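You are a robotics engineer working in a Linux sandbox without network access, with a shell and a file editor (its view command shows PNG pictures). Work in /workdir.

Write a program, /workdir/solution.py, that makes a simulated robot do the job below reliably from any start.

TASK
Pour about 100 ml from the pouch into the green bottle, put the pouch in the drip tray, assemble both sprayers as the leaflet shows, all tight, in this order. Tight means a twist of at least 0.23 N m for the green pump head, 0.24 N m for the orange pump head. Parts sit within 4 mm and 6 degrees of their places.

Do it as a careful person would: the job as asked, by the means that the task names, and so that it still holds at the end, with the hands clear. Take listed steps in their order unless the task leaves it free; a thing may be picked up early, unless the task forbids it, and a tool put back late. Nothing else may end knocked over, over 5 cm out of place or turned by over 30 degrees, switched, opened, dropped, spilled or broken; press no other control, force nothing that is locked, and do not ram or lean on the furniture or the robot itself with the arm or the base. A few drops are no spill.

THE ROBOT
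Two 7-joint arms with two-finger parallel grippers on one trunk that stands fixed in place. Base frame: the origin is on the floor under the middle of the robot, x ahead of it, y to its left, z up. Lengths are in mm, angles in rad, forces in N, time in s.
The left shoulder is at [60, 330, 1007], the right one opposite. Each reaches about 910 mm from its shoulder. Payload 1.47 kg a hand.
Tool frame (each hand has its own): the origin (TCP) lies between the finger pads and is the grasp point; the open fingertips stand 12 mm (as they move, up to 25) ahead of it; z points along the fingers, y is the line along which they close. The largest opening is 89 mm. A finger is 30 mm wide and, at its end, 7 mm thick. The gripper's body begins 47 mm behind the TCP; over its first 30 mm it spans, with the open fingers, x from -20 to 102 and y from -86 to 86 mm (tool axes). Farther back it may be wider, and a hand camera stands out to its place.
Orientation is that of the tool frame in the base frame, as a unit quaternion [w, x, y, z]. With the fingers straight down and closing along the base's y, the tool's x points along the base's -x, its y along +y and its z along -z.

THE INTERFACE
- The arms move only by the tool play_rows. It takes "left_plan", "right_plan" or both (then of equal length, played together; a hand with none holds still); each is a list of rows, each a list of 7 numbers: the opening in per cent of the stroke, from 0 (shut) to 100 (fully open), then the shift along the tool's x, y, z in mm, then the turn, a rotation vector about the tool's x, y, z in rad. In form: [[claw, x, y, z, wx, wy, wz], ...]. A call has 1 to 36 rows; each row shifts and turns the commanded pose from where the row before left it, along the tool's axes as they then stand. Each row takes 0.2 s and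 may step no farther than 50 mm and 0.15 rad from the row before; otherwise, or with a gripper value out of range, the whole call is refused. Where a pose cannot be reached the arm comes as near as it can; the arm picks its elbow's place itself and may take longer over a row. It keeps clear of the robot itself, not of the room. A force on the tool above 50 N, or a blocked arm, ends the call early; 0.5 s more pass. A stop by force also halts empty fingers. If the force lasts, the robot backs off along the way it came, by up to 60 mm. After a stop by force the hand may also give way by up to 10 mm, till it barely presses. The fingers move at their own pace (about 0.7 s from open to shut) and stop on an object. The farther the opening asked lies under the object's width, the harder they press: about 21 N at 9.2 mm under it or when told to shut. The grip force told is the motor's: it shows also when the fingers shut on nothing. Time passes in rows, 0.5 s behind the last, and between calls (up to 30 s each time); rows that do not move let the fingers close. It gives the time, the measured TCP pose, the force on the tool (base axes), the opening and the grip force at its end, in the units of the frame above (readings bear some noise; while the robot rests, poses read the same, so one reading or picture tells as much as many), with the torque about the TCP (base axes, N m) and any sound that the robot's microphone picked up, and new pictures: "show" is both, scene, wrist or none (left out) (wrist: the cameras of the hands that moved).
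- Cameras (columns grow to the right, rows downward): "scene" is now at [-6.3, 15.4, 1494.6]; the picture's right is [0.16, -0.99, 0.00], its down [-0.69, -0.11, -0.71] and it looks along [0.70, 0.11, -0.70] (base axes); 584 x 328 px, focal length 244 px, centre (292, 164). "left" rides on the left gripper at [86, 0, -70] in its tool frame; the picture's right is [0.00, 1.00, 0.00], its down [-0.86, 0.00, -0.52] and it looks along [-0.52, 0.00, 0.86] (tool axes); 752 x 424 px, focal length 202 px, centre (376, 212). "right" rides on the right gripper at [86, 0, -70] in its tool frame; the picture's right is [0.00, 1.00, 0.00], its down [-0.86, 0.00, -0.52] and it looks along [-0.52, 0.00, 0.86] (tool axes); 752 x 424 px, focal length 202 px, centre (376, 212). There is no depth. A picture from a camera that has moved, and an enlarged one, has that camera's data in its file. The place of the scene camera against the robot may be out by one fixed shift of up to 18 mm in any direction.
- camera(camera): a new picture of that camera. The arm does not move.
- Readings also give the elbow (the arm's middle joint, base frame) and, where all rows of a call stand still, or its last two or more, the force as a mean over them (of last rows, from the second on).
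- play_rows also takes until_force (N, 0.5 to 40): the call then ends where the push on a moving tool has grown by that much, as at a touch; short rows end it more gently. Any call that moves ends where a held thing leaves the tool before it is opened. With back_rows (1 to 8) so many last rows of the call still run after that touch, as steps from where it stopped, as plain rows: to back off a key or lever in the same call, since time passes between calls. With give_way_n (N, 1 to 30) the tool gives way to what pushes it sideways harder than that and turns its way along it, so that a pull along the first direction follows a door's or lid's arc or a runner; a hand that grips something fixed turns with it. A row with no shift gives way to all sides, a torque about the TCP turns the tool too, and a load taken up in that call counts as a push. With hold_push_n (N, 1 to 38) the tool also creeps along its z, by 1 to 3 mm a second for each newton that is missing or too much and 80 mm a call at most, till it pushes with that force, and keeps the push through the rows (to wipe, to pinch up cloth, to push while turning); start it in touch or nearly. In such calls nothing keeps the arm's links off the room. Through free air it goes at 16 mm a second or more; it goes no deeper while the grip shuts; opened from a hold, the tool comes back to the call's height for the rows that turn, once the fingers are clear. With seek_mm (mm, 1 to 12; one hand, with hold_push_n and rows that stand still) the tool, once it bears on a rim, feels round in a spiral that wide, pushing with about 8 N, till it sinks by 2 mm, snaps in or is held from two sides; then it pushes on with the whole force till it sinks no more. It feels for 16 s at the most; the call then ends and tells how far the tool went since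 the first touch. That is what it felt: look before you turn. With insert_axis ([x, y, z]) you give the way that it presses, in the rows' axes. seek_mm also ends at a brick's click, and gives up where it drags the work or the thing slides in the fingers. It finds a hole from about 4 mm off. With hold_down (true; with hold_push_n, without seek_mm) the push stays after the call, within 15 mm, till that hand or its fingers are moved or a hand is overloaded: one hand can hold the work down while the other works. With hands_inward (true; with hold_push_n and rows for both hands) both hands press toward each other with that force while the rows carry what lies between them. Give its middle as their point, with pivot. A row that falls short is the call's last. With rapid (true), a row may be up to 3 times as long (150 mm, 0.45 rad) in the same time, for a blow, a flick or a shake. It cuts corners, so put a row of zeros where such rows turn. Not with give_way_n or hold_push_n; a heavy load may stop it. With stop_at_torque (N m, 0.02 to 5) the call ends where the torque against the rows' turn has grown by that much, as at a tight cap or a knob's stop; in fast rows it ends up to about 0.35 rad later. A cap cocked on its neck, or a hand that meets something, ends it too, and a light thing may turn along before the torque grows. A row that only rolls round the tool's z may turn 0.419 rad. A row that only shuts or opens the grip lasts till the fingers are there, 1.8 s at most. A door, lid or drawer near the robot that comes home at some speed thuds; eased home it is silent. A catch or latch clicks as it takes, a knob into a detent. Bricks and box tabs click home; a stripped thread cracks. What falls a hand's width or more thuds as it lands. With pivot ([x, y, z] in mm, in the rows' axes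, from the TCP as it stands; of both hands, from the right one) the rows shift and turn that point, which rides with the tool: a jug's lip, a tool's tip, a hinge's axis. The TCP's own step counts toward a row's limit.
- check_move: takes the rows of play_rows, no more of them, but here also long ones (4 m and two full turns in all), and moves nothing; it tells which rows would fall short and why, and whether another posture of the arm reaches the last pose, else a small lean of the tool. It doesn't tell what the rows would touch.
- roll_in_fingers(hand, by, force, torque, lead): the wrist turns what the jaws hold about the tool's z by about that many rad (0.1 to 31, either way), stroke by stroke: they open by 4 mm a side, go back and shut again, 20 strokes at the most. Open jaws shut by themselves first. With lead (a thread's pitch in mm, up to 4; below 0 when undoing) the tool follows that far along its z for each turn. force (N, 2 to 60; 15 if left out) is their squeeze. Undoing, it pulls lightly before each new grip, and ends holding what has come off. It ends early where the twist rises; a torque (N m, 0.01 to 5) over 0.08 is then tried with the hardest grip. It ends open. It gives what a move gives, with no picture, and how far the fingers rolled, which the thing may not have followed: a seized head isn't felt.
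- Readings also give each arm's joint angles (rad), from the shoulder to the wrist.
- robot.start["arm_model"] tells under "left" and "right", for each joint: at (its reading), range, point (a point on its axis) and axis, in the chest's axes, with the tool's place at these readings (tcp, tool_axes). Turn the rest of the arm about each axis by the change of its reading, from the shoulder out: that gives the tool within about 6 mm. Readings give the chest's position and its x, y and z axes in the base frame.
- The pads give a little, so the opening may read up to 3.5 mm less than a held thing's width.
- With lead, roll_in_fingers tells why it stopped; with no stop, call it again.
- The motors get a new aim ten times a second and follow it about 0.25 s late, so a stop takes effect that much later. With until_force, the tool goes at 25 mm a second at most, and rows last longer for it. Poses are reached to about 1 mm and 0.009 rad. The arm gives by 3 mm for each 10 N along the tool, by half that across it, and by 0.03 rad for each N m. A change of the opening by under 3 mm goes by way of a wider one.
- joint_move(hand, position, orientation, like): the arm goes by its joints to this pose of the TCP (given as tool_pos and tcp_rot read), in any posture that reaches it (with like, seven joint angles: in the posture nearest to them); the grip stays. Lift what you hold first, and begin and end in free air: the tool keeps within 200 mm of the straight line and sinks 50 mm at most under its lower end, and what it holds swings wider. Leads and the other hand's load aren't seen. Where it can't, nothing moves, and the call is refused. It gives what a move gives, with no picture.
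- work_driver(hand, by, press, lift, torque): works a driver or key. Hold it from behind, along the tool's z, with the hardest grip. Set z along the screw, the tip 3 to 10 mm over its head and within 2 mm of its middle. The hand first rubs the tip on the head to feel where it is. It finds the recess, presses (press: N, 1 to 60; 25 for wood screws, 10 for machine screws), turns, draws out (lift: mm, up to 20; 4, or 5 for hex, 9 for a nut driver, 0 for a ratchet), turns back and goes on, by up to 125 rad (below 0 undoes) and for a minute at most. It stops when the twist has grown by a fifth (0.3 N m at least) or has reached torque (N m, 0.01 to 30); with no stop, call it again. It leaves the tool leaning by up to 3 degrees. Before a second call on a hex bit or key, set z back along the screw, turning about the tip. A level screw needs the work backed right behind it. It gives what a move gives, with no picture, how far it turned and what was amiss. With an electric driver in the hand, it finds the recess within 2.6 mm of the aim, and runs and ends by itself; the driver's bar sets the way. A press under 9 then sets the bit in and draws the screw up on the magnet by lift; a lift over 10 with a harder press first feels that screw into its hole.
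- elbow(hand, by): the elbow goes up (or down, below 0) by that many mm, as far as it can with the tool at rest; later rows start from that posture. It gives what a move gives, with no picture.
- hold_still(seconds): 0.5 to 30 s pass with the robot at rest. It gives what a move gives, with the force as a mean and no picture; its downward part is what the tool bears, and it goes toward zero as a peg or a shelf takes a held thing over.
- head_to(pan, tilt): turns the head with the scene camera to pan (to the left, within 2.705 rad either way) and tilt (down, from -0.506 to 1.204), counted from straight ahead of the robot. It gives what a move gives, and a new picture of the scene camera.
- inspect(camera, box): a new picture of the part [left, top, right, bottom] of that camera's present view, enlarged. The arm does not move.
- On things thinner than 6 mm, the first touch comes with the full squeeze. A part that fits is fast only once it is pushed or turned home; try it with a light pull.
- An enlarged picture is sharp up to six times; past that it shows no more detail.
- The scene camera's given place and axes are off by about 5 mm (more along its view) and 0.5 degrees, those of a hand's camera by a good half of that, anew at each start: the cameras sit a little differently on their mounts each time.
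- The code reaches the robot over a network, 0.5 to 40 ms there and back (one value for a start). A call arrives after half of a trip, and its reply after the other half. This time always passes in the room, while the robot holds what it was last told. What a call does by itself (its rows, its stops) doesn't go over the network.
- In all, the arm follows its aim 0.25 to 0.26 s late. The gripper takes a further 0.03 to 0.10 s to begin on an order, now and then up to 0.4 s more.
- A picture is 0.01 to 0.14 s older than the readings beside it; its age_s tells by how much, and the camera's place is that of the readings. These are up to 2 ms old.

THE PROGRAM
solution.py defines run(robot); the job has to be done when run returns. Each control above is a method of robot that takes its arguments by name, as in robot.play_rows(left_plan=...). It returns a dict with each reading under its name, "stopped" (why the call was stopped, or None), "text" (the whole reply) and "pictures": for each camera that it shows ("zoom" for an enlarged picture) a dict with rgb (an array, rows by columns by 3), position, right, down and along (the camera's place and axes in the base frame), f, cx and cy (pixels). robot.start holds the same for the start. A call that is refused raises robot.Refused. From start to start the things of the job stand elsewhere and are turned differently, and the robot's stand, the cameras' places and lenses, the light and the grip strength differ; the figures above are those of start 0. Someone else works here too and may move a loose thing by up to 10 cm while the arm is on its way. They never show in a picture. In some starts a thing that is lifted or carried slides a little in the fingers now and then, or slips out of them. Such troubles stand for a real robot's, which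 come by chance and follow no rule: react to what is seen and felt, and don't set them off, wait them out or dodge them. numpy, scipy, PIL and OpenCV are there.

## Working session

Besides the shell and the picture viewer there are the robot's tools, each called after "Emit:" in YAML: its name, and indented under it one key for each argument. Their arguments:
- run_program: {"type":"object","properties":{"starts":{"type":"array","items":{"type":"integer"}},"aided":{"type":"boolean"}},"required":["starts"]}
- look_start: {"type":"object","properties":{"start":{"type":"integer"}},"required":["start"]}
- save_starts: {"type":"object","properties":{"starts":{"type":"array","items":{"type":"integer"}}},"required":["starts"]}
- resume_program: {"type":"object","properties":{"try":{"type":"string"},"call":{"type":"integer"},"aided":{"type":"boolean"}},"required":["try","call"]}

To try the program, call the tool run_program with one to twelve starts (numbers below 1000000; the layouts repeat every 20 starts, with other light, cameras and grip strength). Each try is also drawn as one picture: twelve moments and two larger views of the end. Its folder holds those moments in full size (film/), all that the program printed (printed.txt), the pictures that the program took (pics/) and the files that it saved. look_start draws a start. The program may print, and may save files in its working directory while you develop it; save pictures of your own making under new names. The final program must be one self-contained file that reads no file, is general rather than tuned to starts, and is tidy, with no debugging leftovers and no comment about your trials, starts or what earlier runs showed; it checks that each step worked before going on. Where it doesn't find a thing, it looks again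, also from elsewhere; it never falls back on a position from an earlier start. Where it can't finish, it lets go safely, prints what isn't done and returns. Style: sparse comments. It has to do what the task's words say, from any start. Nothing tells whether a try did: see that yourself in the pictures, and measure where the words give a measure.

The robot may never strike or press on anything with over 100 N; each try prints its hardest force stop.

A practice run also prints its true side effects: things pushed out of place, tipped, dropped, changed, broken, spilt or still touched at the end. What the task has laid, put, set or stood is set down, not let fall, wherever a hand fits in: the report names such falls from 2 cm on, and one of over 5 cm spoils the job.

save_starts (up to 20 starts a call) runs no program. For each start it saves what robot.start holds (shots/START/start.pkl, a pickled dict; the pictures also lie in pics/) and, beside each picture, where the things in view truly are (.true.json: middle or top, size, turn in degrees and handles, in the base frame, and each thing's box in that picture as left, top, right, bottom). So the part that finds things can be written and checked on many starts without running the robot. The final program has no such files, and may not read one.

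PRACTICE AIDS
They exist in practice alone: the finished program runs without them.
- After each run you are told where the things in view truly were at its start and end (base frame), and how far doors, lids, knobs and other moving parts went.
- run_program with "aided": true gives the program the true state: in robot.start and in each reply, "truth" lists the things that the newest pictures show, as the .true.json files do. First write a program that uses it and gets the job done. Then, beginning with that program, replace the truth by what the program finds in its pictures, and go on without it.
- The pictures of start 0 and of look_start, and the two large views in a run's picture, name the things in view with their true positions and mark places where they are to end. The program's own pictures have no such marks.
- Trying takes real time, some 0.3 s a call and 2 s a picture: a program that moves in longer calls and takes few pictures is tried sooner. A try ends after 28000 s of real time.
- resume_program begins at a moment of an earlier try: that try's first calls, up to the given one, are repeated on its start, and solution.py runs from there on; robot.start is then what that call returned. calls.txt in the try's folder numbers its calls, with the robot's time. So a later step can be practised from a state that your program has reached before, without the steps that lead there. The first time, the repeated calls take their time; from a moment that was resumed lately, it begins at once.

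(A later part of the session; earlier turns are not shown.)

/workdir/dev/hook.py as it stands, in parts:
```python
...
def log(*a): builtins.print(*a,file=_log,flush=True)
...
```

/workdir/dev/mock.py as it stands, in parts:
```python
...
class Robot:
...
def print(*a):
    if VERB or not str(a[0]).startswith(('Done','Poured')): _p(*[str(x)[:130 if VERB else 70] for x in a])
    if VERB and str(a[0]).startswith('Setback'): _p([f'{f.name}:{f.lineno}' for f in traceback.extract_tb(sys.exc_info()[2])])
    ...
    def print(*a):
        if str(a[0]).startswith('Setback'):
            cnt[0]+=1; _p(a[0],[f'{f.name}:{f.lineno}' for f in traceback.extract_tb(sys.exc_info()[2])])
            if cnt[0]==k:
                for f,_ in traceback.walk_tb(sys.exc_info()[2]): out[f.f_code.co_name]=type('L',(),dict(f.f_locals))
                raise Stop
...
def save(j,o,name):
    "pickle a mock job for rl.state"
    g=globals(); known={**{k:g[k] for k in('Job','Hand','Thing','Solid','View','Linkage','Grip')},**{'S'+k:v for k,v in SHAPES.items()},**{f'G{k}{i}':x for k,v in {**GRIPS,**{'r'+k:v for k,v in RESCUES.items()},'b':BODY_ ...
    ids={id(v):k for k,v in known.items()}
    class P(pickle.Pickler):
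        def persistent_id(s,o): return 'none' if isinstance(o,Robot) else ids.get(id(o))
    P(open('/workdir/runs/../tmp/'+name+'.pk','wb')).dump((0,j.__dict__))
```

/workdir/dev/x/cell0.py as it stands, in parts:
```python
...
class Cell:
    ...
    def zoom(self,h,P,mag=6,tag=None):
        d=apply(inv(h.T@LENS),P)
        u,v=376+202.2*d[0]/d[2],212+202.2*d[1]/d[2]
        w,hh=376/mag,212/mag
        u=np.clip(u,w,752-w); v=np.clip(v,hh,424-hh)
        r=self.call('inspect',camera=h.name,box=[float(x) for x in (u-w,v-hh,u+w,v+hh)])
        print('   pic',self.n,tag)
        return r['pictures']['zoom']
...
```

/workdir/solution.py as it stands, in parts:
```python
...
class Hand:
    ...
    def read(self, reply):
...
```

View /workdir/runs/058_start116/film.png

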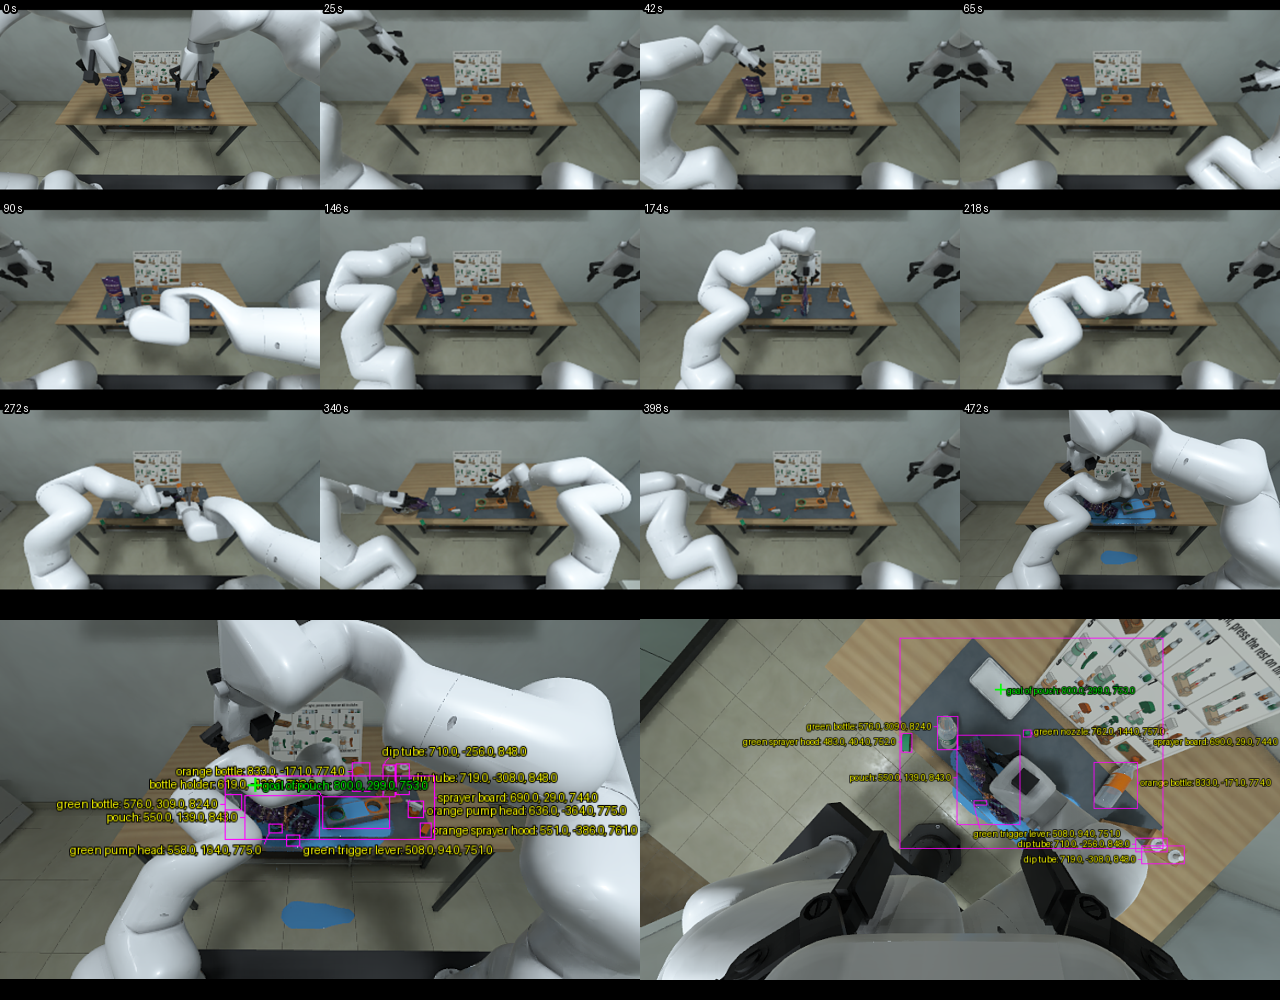

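View /workdir/runs/058_start111/film.png

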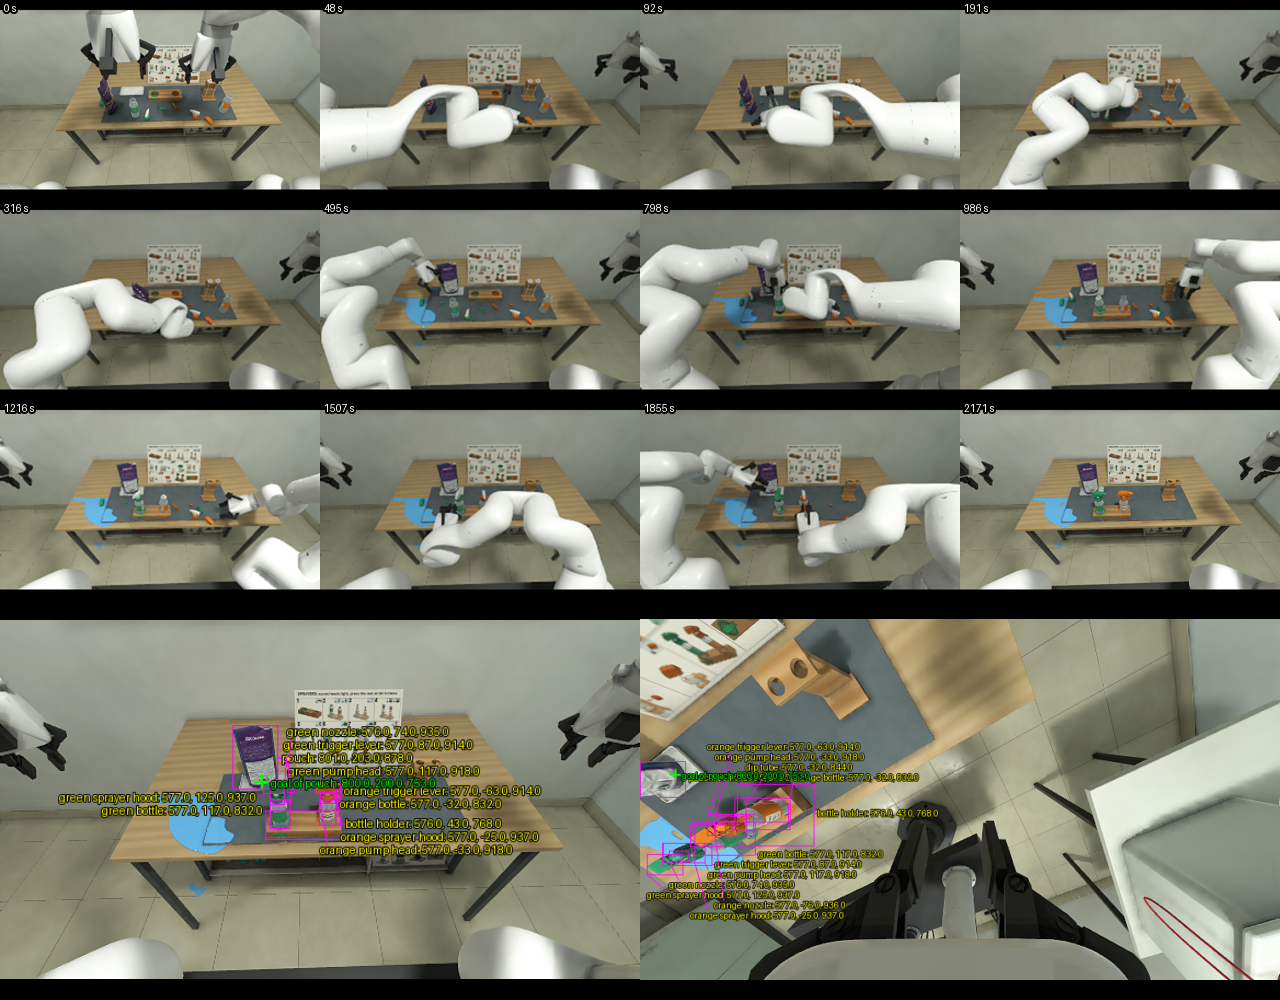

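View /workdir/runs/058_start115/film.png

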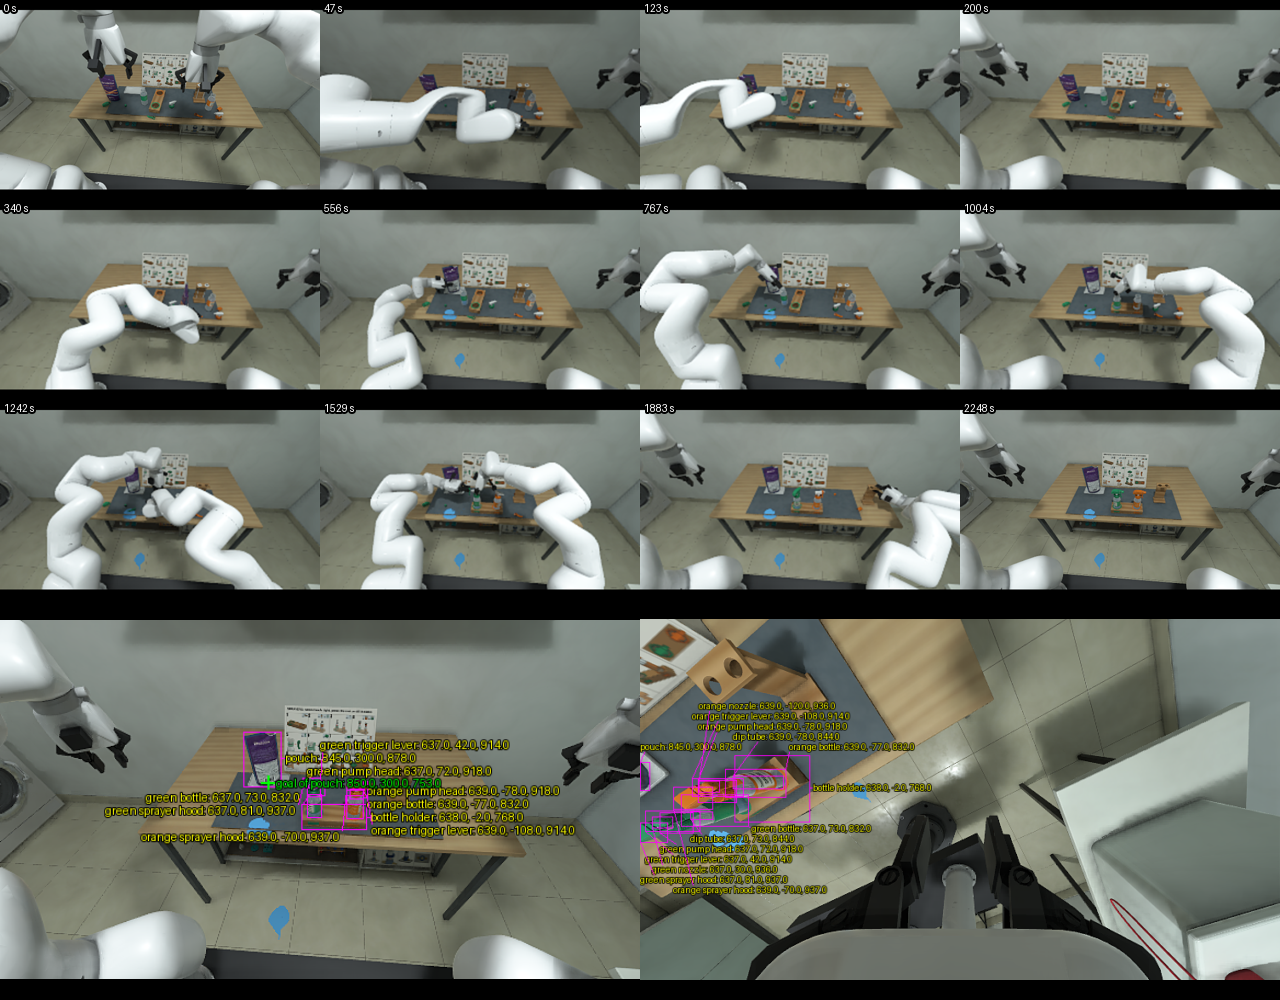

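```bash
cd /workdir; cat dev/mk.sh; cat dev/hook.py | cut -c1-220; cat dev/modes.py | cut -c1-200; grep -n CHANCE dev/src/10_geom.py
```

```text
#!/bin/bash
# mk.sh [stop] [tries] [resume_dir k]
cd /workdir/dev; (cat src/*.py | sed "s/for self.setbacks in range(6)/for self.setbacks in range(${2:-6})/"; echo; echo "STOP=${1:-99}"; if [ -n "$3" ]; then echo "RESUME=('$3',$4)"; else echo "RESUME=None"; fi; cat modes.py hook.py) > ../solution.py; python3 -m py_compile ../solution.py
[ -n "$3" ] && grep "STEP $4 " /workdir/runs/$3/log.txt; true


import pickle, builtins, sys, time, traceback, json
_job=[]; _t0=time.time(); _log=open('log.txt','w')
def log(*a): builtins.print(*a,file=_log,flush=True)
def print(*a):
    log('##',*a,'cpu %.0f wall %.0f'%(time.process_time(),time.time()-_t0))
    if str(a[0]).startswith('Setback'): log('##  ',[f'{f.name}:{f.lineno}' for f in traceback.extract_tb(sys.exc_info()[2]) if f.name!='w']); _P(open(f'setback{_job[0].robot.n}.pk','wb')).dump((0,_job[0].__dict__))
    if not str(a[0]).startswith('Done'): builtins.print(str(a[0])[:100])
np.set_printoptions(precision=2, suppress=True, linewidth=200)
_N={'bottle':'bottle','head':'pump head','trigger':'trigger lever','nozzle':'nozzle','hood':'sprayer hood'}
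_M={'bottle':[0,0,75],'head':[1,0,26],'trigger':[0,0,7],'nozzle':[0,0,8.4],'hood':[0,0,12.2],'holder':[0,0,19],'pouch':[0,0,125.4],'tube':[0,0,78],'tray':[0,0,4]}
class Proxy:
    def __init__(s,r): s.r=r; s.start=r.start; s.Refused=r.Refused; s.n=0; s.truth={}; s.last={}
    def __getattr__(s,name):
        def f(**k):
            s.n+=1; assert s.n<4000; t0=time.time(); assert t0-_t0<LIMIT,'wall limit'
            try: r=getattr(s.r,name)(**k)
            except s.Refused as e: log(f'#{s.n} REFUSED',name,str(e)[:200]); raise
            for h in (_job[0].hands if _job and name=='joint_move' else ()):
                if h.load and h.name==k['hand'] and h.load.kind in s.drops:
                    s.drops.remove(h.load.kind); log('## FORCED DROP',h.load,r[h.name+'_tool_pos']); s.n+=2
                    s.r.play_rows(**{h.name+'_plan':[[min(100,h.width+30),0,0,0,0,0,0]]}); r=s.r.play_rows(**{h.name+'_plan':[[0]*7]})
            new={}
            for t in r.get('truth') or []: new.setdefault(t['name'],[]).append(dict(t,n=s.n))
            s.truth.update(new); notes=s.watch(r,new)
            fr=sys._getframe(1); who=[]
            while fr and len(who)<3:
                if fr.f_code.co_name not in('call','play','go','wait','w'): who.append(fr.f_code.co_name)
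                fr=fr.f_back
            who='<'.join(who)
            if 'left_tool_pos' in r:
                ex=[l for l in r['text'].split('\n') if 'reach' in l or not l.startswith(('t:', 'left_', 'right_', 'chest', 'head pan','left joints allow','right joints allow'))]
                hs=['left'] if 'left_plan' in k else ['right'] if 'right_plan' in k else [k['hand']] if 'hand' in k else ['left','right']
                log(f"#{s.n} t={r['t']:.0f} {who} ~{time.time()-t0:.1f}",*[f"{h[0].upper()} {r[h+'_tool_pos']} F{r.get(h+'_mean force',r[h+'_force'])} Tz{r[h+'_torque'][2]} w{r[h+'_width']}".replace(', ',' ') for h in hs
            else: log(f'#{s.n} pic {k["camera"]} {who} ~{time.time()-t0:.1f}')
            for x in notes: log(x)
            return r
        return f
    def watch(s,r,new):
        out=[]
        if 'left_tool_pos' not in r: return out
        Ts={h:pose(r[h+'_tool_pos'],Rotation.from_quat(np.roll(r[h+'_tcp_rot'],-1)).as_matrix()) for h in('left','right')}
        held={_tn(h.load):h.name for h in(_job[0].hands if _job else()) if h.load}
        for name,cs in new.items():
            if name in held: cs=[min(cs,key=lambda c:norm(at(Ts[held[name]])-c.get('centre',c.get('top'))))]
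            if len(cs)>1: s.last.pop(name,0); continue
            c=cs[0]; p=np.array(c.get('centre',c.get('top')),float); h=held.get(name); q=apply(inv(Ts[h]),p) if h else p
            l=s.last.get(name)
            if l and l[0]==h and norm(l[1]-q)<2.5: continue
            if l and l[0]==h and (h or name!='dip tube'): out.append(f"!! {'slid' if h else 'moved'} {name} by {((Ts[h][:3,:3] if h else np.eye(3))@(q-l[1])).round()} tilt {l[2]}>{c.get('tilt')} yaw {c.get('yaw')}")
            s.last[name]=(h,q,c.get('tilt'))
        return out
def _tn(t): return {'holder':'bottle holder','pouch':'pouch','tray':'spray drip','tube':'dip tube','stand':'tube stand'}.get(t.kind) or f'{t.colour} {_N.get(t.kind)}'
def _err(job,t):
    c=job.robot.truth.get(_tn(t))
    if t.T is None or t.kind not in _M: return ''
    m=apply(t.T,_M[t.kind])
    if not c: return f'{t} at {m.round(1)} yaw {np.degrees(bearing(t.T[:3,0])):.0f} lean {np.degrees(lean(t.T)):.0f}'
    c=min(c,key=lambda c:norm(m-c.get('centre',c.get('top'))))
    dy=0 if len(t.shape.spins)>1 else np.degrees(wrap(bearing(t.T[:3,0])-rad(c['yaw'])))
    if t.kind=='tray': dy=(dy+90)%180-90
    e=np.r_[m-c.get('centre',c.get('top')),dy,np.degrees(lean(t.T))-c.get('tilt',0)].round(1)
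    return f"{t} err {e} tilt {c.get('tilt')} age {job.robot.n-c['n']}"
def _wrap(cls,name,after):
    f=getattr(cls,name)
    def w(self,*a,**k):
        r=f(self,*a,**k); after(self,*a); return r
    setattr(cls,name,w)
_wrap(Cell,'survey',lambda s:[log('== survey',_err(s,t)) for t in s.loose()+[s.tray]])
_wrap(Cell,'first_sight',lambda s,v:[log('== mount',at(h.mount),rotvec(h.mount[:3,:3])*1000,h.grey) for h in s.hands])
_wrap(Cell,'study',lambda s,t:log('== study',_err(s,t)))
_wrap(Cell,'restudy',lambda s,h,t:log('== restudy',_err(s,t)))
_wrap(Cell,'confirm',lambda s,h,t:log('== confirm',_err(s,t)))
_wrap(Cell,'examine',lambda s,h,*o:log('== examine',*[_err(s,t) for t in(h.load,*o)],'in hand',at(h.hold@h.grip.T).round(1),np.degrees(rotvec((h.hold@h.grip.T)[:3,:3])).round(1)))
_filling=filling
def filling(*a):
    r=_filling(*a); log('   level %.0f'%r); return r
_align,_recognise=align,recognise
def align(t,poses,views,*a,**k):
    r=_align(t,poses,views,*a,**k)
    if sys._getframe(1).f_code.co_name in('refine','confirm','pour'): i=(r[1]-.12*(np.arange(len(poses))>0)).argmax(); log('   fit',t,len(views),'q',r[1][i].round(2),'moved',(apply(r[0][i],_M[t.kind])-apply(poses[0],_M[t
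    return r
_swung=swung
def swung(v,h):
    r=_swung(v,h); log('   swung %.1f lip %s tilt %.1f'%(r[1],(apply(r[0],LIP)-apply(h.load.T,LIP)).round(1),np.degrees(lean(r[0]))) if r[0] is not h.load.T else '   swung ?'); return r
def recognise(t,*a,**k):
    r=_recognise(t,*a,**k); (r[1]>.3 or sys._getframe(1).f_code.co_name=='study') and log('   rec',t,at(r[0]).round(),'lean %.0f q %.2f lead %.2f'%(np.degrees(lean(r[0])),*r[1:])); return r
_photo=Cell.photo; _shots=open('shots.pk','wb')
def w(s,hand,*a,**k):
    v=_photo(s,hand,*a,**k); v.n=s.robot.n
    pickle.dump(dict(n=v.n,truth=s.robot.truth,who=[f.name for f in traceback.extract_stack()[-4:-1]],hand=hand.name,given=v.given,f=v.f,centre=v.centre,mount=hand.mount,grey=hand.grey,screens=[(x.T,x.half,x.radius) for 
    return v
Cell.photo=w
_known={**{k:globals()[k] for k in('Job','Hand','Thing','Solid','View','Linkage','Grip')},**{'S'+k:v for k,v in SHAPES.items()},**{f'G{k}{i}':g for k,v in {**GRIPS,**{'r'+k:v for k,v in RESCUES.items()},'b':BODY_GRIPS,'h
_ids={id(v):k for k,v in _known.items()}
class _P(pickle.Pickler):
    def persistent_id(s,o): return 'none' if isinstance(o,(Proxy,View)) else _ids.get(id(o))
class _U(pickle.Unpickler):
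    def persistent_load(s,k): return _known.get(k)
_attempt=Job.attempt
def w(s,step,*a):
    k=w.k; w.k+=1; _job[:]=[s]
    if RESUME and k<RESUME[1] or k>=STOP or k not in _steps: return True
    if RESUME and k==RESUME[1]:
        r=s.robot; n,d=_U(open(f'/workdir/runs/{RESUME[0]}/state{k}.pk','rb')).load(); s.__dict__.update(d); s.robot=r; r.n=n
        for h in s.hands: h.cell=s
        for t in s.things:
            if t.kind=='bottle' and t.parent and len(t.outline)==48: t.widen(rings((35,30.3)))
    s.wait(); _P(open(f'state{k}.pk','wb')).dump((s.robot.n,s.__dict__)); log('## STEP',k,step.__name__,*a,'at call',s.robot.n)
    try:
        ok=_attempt(s,step,*a)
        return ok
    except Exception: log('## CRASH',traceback.format_exc()); raise
w.k=0; Job.attempt=w
_run=run
def run(robot):
    p=Proxy(robot)
    global _steps
    mode=next((m for n,m in MODES.items() if pickle.load(open(f'/workdir/shots/{n}/start.pkl','rb'))['left_tool_pos']==robot.start['left_tool_pos']),'all').split()
    p.drops=mode[1:]; log('## MODE',mode)
    _steps={'g':[2,3,7,9,10,11,15]+[5]*('tube' in mode),'o':[2,4,8,12,13,14,15]+[6]*('tube' in mode),'all':range(99),'dry':range(2,99)}[mode[0]]
    if mode[0] in 'go':
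        def line_up(s): s.swivel(s.parts['head',COLOURS[mode[0]=='o']],bearing(s.holder.T[:3,0])); s.park()
        Job.line_up=line_up
    if RESUME: p.start=pickle.load(open('/workdir/shots/0/start.pkl','rb'))
    _run(p)
LIMIT=6000
MODES={}
18:CHANCE = np.random.default_rng(0)
```

```bash
cd /workdir; cat > dev/pl.py <<'E'
import glob,json,numpy as np
from PIL import Image,ImageDraw
def load(r):
    d=f'/workdir/runs/{r}'
    calls=[l.split() for l in open(d+'/calls.txt')]
    ins=[c for c in calls if c[3]=='inspect']
    pics=sorted(glob.glob(d+'/pics/*zoom.png'),key=lambda p:int(p.split('/')[-1].split('_')[0]))
    return calls,{int(c[0]):p for c,p in zip(ins,pics)}
def seq(r,a,b):
    calls,P=load(r); t=0; out=[]
    for c in calls:
        n=int(c[0])
        if a<=n<=b:
            k={'joint_move':'J','play_rows':'R','hold_still':'h','inspect':'P'}.get(c[3],c[3])
            if k=='P': out.append(f"P#{n}(+{int(P[n].split('/')[-1].split('_')[0])-n},t{float(c[1]):.0f}){np.round(json.load(open(P[n][:-3]+'json'))['position']).astype(int).tolist()}\n")
            else: out.append(f"{k}{float(c[1])-t:.1f}"+' '.join(c[4:]))
        t=float(c[1])
    print(' '.join(out))
def sheet(items,cols=4,w=376):
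    h=w*424//752; S=Image.new('RGB',(cols*w,h*-(-len(items)//cols)))
    for i,(r,n) in enumerate(items):
        im=Image.open(load(r)[1][n]).convert('RGB').resize((w,h)); ImageDraw.Draw(im).text((3,3),f'{r[-3:]} #{n}',fill='red'); S.paste(im,(i%cols*w,i//cols*h))
    S.save('/tmp/s.png')
def rng(r,a,b): return [(r,n) for n in load(r)[1] if a<=n<=b]
E
cd dev; python3 - <<'E'
from pl import *
seq('058_start116',125,215)
sheet(rng('058_start116',130,215))
for r,t0,t1 in (('058_start111',390,500),('058_start115',470,560)):
    c,_=load(r); n=[int(x[0]) for x in c if t0<float(x[1])<t1]; h=[int(x[0]) for x,y in zip(c[1:],c) if float(x[1])-float(y[1])>24 and x[3]=='hold_still']; print(r,h); seq(r,h[-1]-2,h[-1]+40)
E
```

```text
J2.9 R1.7 J3.6 J1.6 h1.0 P#130(+25,t207)[395, -27, 814]
 h1.0 P#132(+25,t208)[395, -27, 814]
 R0.7 R3.6 R1.6 R1.3 J2.2 J1.9 h1.0 P#140(+26,t221)[583, 82, 880]
 J2.5 J2.3 h1.0 P#144(+26,t227)[452, 179, 1385]
 J2.0 h1.0 P#147(+27,t230)[360, -24, 1432]
 J3.3 J2.2 h1.0 R0.7 J2.6 J5.1 J1.2 J2.1 J1.7 J1.8 J1.0 J3.4 J1.2 J1.2 h1.0 P#163(+29,t259)[540, -11, 852]
 J4.4 h1.1 P#166(+29,t265)[539, -344, 1023]
 J3.2 J3.2 h1.1 P#170(+30,t272)[416, -126, 1116]
 J3.3 J2.8 h1.0 P#174(+30,t279)[633, -332, 1072]
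 J1.8 J2.0 h1.0 P#178(+30,t284)[452, -298, 1023]
 J2.7 J2.6 h1.0 P#182(+31,t290)[519, -126, 1191]
 J1.6 J3.0 h1.0 P#186(+31,t296)[630, -314, 1219]
 J3.1 J2.7 J2.2 J2.1 J1.0 h1.0 P#193(+32,t308)[518, 523, 859]
 J2.1 R4.2 J0.9 J0.9 h1.0 P#199(+33,t317)[373, 284, 1078]
 J2.0 h1.1 P#202(+34,t320)[433, 312, 1161]
 J2.5 J2.3 h1.0 P#206(+34,t326)[604, 132, 1171]
 R4.3 R1.7 h1.0 P#210(+34,t333)[367, 141, 1045]
 R3.4 J2.9 J1.7 h1.0 P#215(+35,t342)[656, -167, 1096]

058_start111 [185, 294]
h1.1 P#293(+36,t394)[638, -36, 794]
 h25.5 J1.3 J2.6 R3.9 J2.3 J1.4 J1.4 J1.5 J1.5 J1.9 J1.2 J1.3 h1.0 P#307(+37,t441)[758, 314, 825]
 J3.0 J2.1 h1.0 P#311(+38,t447)[612, 115, 1063]
 J3.6 J2.0 J2.8 h1.0 P#316(+38,t457)[743, -13, 1014]
 J3.2 R1.5 R4.5 R1.1 R1.8 J4.2 h1.0 P#324(+39,t474)[748, 402, 1019]
 J2.2 J4.1 h1.0 P#328(+39,t481)[638, 124, 1063]
 J2.5 h1.0 P#331(+39,t485)[657, 29, 970]
 J2.3 h1.0 P#334(+39,t488)[453, 13, 977]

058_start115 [234, 359]
h1.0 P#358(+39,t499)[500, 147, 794]
 h25.5 J1.9 J1.8 R4.1 J1.4 J1.2 h1.0 P#366(+40,t536)[798, 409, 834]
 J2.7 J1.9 h1.0 P#370(+40,t541)[661, 212, 1062]
 J4.9 h1.0 P#373(+40,t547)[733, 163, 1107]
 J1.5 J2.2 R0.9 R4.6 R1.1 R1.7 J1.5 J2.9 h1.0 P#383(+41,t565)[686, 225, 1063]
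 J3.2 J3.0 h1.0 P#387(+41,t572)[669, 516, 1053]
 J2.8 J2.4 J2.5 h1.0 P#392(+41,t581)[656, 69, 986]
 J1.8 J3.2 J3.8 h1.0 P#397(+42,t590)[548, 13, 965]
 J5.4 h1.0
```

View /tmp/s.png

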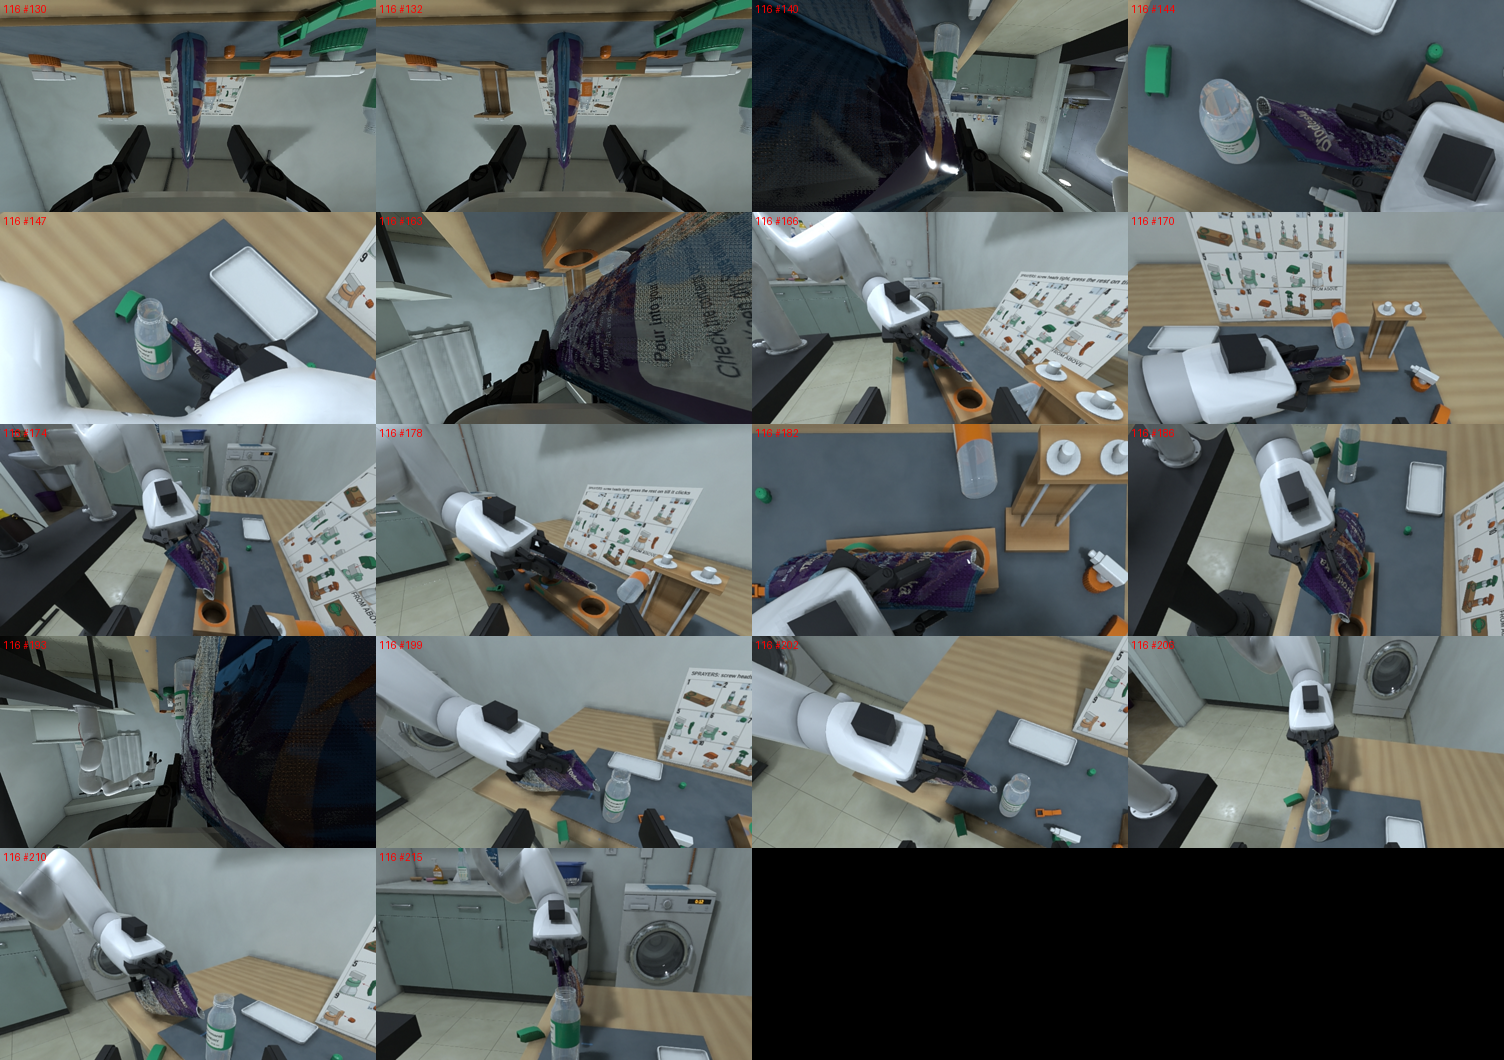

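```bash
cd /workdir; cp solution.py /tmp/solution_058.py; python3 - <<'E'
s=open('dev/hook.py').read()
s=s.replace("            for x in notes: log(x)\n","""            if name in('joint_move','play_rows'): log('   q',hs[0][0],r[hs[0]+'_joint angles'],np.round(k['like'],2).tolist() if 'like' in k else '')
            for x in notes: log(x)
""")
s=s.replace("_filling=filling\n","""_route=Hand.route
def w(s,goal,*a):
    r=_route(s,goal,*a)
    if r: log('   route',s.name[0],a,np.round(np.array([s.q]+r),3).tolist())
    return r
Hand.route=w
_filling=filling
""")
open('dev/hook.py','w').write(s)
E
dev/mk.sh 2 2
```

```text
(no output)
```

Emit:
run_program:
  starts: [111,115,116,119]
  aided: true

```text
start 111: the program ran to its end; ended at 588 s after 402 calls; force stops 0; side effects: spilled 107 ml or g; something was spilt; picture: runs/059_start111/film.png
truly, at the start (base frame, mm): pouch middle [625.0, 321.0, 874.0], turned 176.0 degrees; green bottle middle [570.0, 152.0, 824.0], turned 50.0 degrees; spray drip top [800.0, 200.0, 753.0], turned -90.0 degrees; bottle holder middle [731.0, -52.0, 768.0], turned -90.0 degrees; dip tube middle [710.0, -344.0, 848.0], turned -90.0 degrees; orange bottle middle [590.0, -438.0, 824.0], turned 146.0 degrees; dip tube middle [710.0, -396.0, 848.0], turned -90.0 degrees; green pump head middle [543.0, 73.0, 775.0], turned -11.0 degrees; green trigger lever middle [616.0, -21.0, 756.0], turned -103.0 degrees; green sprayer hood middle [690.0, 405.0, 752.0], turned 3.0 degrees; orange pump head middle [545.0, -239.0, 775.0], turned 63.0 degrees; orange trigger lever middle [630.0, -118.0, 756.0], turned 29.0 degrees; orange sprayer hood middle [509.0, -318.0, 758.0], turned -142.0 degrees
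truly, at the end (base frame, mm): pouch middle [801.0, 200.0, 878.0], turned -72.0 degrees; green bottle middle [570.0, 152.0, 824.0], turned 50.0 degrees; spray drip top [800.0, 200.0, 753.0], turned -90.0 degrees; bottle holder middle [731.0, -52.0, 768.0], turned -91.0 degrees; dip tube middle [710.0, -344.0, 848.0], turned -90.0 degrees; orange bottle middle [590.0, -438.0, 824.0], turned 146.0 degrees; dip tube middle [710.0, -396.0, 848.0], turned -90.0 degrees; green pump head middle [543.0, 73.0, 775.0], turned -11.0 degrees; green trigger lever middle [616.0, -21.0, 756.0], turned -103.0 degrees; green sprayer hood middle [690.0, 405.0, 752.0], turned 3.0 degrees; orange pump head middle [545.0, -239.0, 775.0], turned 62.0 degrees; orange trigger lever middle [630.0, -118.0, 756.0], turned 29.0 degrees; orange nozzle middle [636.0, -229.0, 757.0], turned 171.0 degrees; orange sprayer hood middle [509.0, -318.0, 758.0], turned -142.0 degrees; sprayer board middle [690.0, -70.0, 744.0], turned -90.0 degrees; drip tray middle [800.0, 200.0, 755.0], turned -90.0 degrees
Poured 100 ml by the level and 108 ml by the weight.

start 115: the program ran to its end; ended at 594 s after 382 calls; force stops 0; side effects: none; picture: runs/059_start115/film.png
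truly, at the start (base frame, mm): pouch middle [730.0, 452.0, 874.0], turned 88.0 degrees; green bottle middle [697.0, 182.0, 824.0], turned 94.0 degrees; spray drip top [850.0, 300.0, 753.0], turned -90.0 degrees; bottle holder middle [718.0, 75.0, 768.0], turned -9.0 degrees; dip tube middle [760.0, -244.0, 848.0], turned -90.0 degrees; orange bottle middle [672.0, -330.0, 824.0], turned -52.0 degrees; dip tube middle [760.0, -296.0, 848.0], turned -90.0 degrees; green pump head middle [674.0, -41.0, 775.0], turned -58.0 degrees; green trigger lever middle [558.0, 113.0, 747.0], turned 77.0 degrees; green nozzle middle [654.0, 331.0, 757.0], turned 167.0 degrees; green sprayer hood middle [661.0, 495.0, 756.0], turned 120.0 degrees; orange pump head middle [588.0, -386.0, 775.0], turned 93.0 degrees; orange trigger lever middle [591.0, -242.0, 756.0], turned -118.0 degrees; orange sprayer hood middle [663.0, -415.0, 760.0], turned 130.0 degrees
truly, at the end (base frame, mm): pouch middle [846.0, 300.0, 878.0], turned -64.0 degrees; green bottle middle [697.0, 182.0, 824.0], turned 94.0 degrees; spray drip top [850.0, 300.0, 753.0], turned -90.0 degrees; bottle holder middle [718.0, 75.0, 768.0], turned -9.0 degrees; dip tube middle [760.0, -244.0, 848.0], turned -90.0 degrees; orange bottle middle [672.0, -330.0, 824.0], turned -52.0 degrees; dip tube middle [760.0, -296.0, 848.0], turned -90.0 degrees; green pump head middle [674.0, -41.0, 775.0], turned -58.0 degrees; green trigger lever middle [558.0, 113.0, 747.0], turned 77.0 degrees; green sprayer hood middle [661.0, 495.0, 756.0], turned 120.0 degrees; orange pump head middle [588.0, -386.0, 775.0], turned 93.0 degrees; orange trigger lever middle [591.0, -242.0, 756.0], turned -118.0 degrees; orange sprayer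 hood middle [663.0, -415.0, 760.0], turned 130.0 degrees; sprayer board middle [740.0, 30.0, 744.0], turned -90.0 degrees; drip tray middle [850.0, 300.0, 755.0], turned -90.0 degrees; sprayer leaflet middle [1030.0, 35.0, 873.0], turned -91.0 degrees
Poured 98 ml by the level and 101 ml by the weight.

start 116: the program ran to its end; ended at 454 s after 306 calls; force stops 0; side effects: none; picture: runs/059_start116/film.png
truly, at the start (base frame, mm): pouch middle [685.0, 340.0, 874.0], turned 90.0 degrees; green bottle middle [576.0, 310.0, 824.0], turned -94.0 degrees; spray drip top [800.0, 300.0, 753.0], turned -90.0 degrees; bottle holder middle [690.0, 30.0, 768.0], turned -90.0 degrees; dip tube middle [710.0, -244.0, 848.0], turned -90.0 degrees; orange bottle middle [788.0, 39.0, 824.0], turned 8.0 degrees; dip tube middle [710.0, -296.0, 848.0], turned -90.0 degrees; green pump head middle [556.0, 166.0, 775.0], turned 93.0 degrees; green trigger lever middle [513.0, 96.0, 753.0], turned 122.0 degrees; green sprayer hood middle [612.0, 425.0, 761.0], turned -159.0 degrees; orange pump head middle [637.0, -363.0, 775.0], turned 50.0 degrees; orange trigger lever middle [618.0, 145.0, 756.0], turned -91.0 degrees; orange nozzle middle [590.0, 37.0, 757.0], turned -177.0 degrees; orange sprayer hood middle [551.0, -385.0, 761.0], turned 145.0 degrees
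truly, at the end (base frame, mm): pouch middle [799.0, 299.0, 878.0], turned -69.0 degrees; green bottle middle [576.0, 310.0, 824.0], turned -94.0 degrees; spray drip top [800.0, 300.0, 753.0], turned -90.0 degrees; bottle holder middle [690.0, 30.0, 768.0], turned -90.0 degrees; dip tube middle [710.0, -244.0, 848.0], turned -90.0 degrees; orange bottle middle [788.0, 39.0, 824.0], turned 8.0 degrees; dip tube middle [710.0, -296.0, 848.0], turned -90.0 degrees; green pump head middle [556.0, 166.0, 775.0], turned 93.0 degrees; green trigger lever middle [513.0, 96.0, 753.0], turned 122.0 degrees; green nozzle middle [762.0, 145.0, 757.0], turned 78.0 degrees; green sprayer hood middle [612.0, 425.0, 761.0], turned -159.0 degrees; orange pump head middle [637.0, -363.0, 775.0], turned 50.0 degrees; orange trigger lever middle [618.0, 145.0, 756.0], turned -91.0 degrees; orange nozzle middle [590.0, 37.0, 757.0], turned -177.0 degrees; orange sprayer hood middle [551.0, -385.0, 761.0], turned 145.0 degrees; drip tray middle [800.0, 300.0, 755.0], turned -90.0 degrees
Poured 100 ml by the level and 101 ml by the weight.

start 119: the program ran to its end; ended at 454 s after 305 calls; force stops 0; side effects: none; picture: runs/059_start119/film.png
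truly, at the start (base frame, mm): pouch middle [682.0, 233.0, 874.0], turned -62.0 degrees; green bottle middle [799.0, 1.0, 824.0], turned -5.0 degrees; bottle holder middle [690.0, 30.0, 768.0], turned -90.0 degrees; dip tube middle [710.0, -244.0, 848.0], turned -90.0 degrees; orange bottle middle [546.0, 3.0, 824.0], turned -154.0 degrees; dip tube middle [710.0, -296.0, 848.0], turned -90.0 degrees; green pump head middle [637.0, 491.0, 770.0], turned -46.0 degrees; green trigger lever middle [567.0, 133.0, 756.0], turned -75.0 degrees; green nozzle middle [497.0, 153.0, 748.0], turned -116.0 degrees; green sprayer hood middle [539.0, 391.0, 761.0], turned 128.0 degrees; orange pump head middle [557.0, -183.0, 775.0], turned 82.0 degrees; orange trigger lever middle [499.0, -193.0, 747.0], turned 80.0 degrees; orange sprayer hood middle [523.0, -386.0, 761.0], turned 156.0 degrees
truly, at the end (base frame, mm): pouch middle [805.0, 303.0, 878.0], turned -68.0 degrees; green bottle middle [591.0, -110.0, 824.0], turned -21.0 degrees; spray drip top [800.0, 300.0, 753.0], turned -90.0 degrees; bottle holder middle [690.0, 30.0, 768.0], turned -90.0 degrees; dip tube middle [710.0, -244.0, 848.0], turned -90.0 degrees; orange bottle middle [546.0, 3.0, 824.0], turned -154.0 degrees; dip tube middle [710.0, -296.0, 848.0], turned -90.0 degrees; green pump head middle [637.0, 491.0, 770.0], turned -46.0 degrees; green trigger lever middle [567.0, 133.0, 756.0], turned -75.0 degrees; green nozzle middle [497.0, 153.0, 748.0], turned -116.0 degrees; green sprayer hood middle [539.0, 391.0, 761.0], turned 128.0 degrees; orange pump head middle [557.0, -183.0, 775.0], turned 82.0 degrees; orange trigger lever middle [499.0, -193.0, 747.0], turned 80.0 degrees; orange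 nozzle middle [796.0, -272.0, 757.0], turned -175.0 degrees; orange sprayer hood middle [523.0, -386.0, 761.0], turned 156.0 degrees; drip tray middle [800.0, 300.0, 755.0], turned -90.0 degrees
Poured 100 ml by the level and 97 ml by the weight.
```

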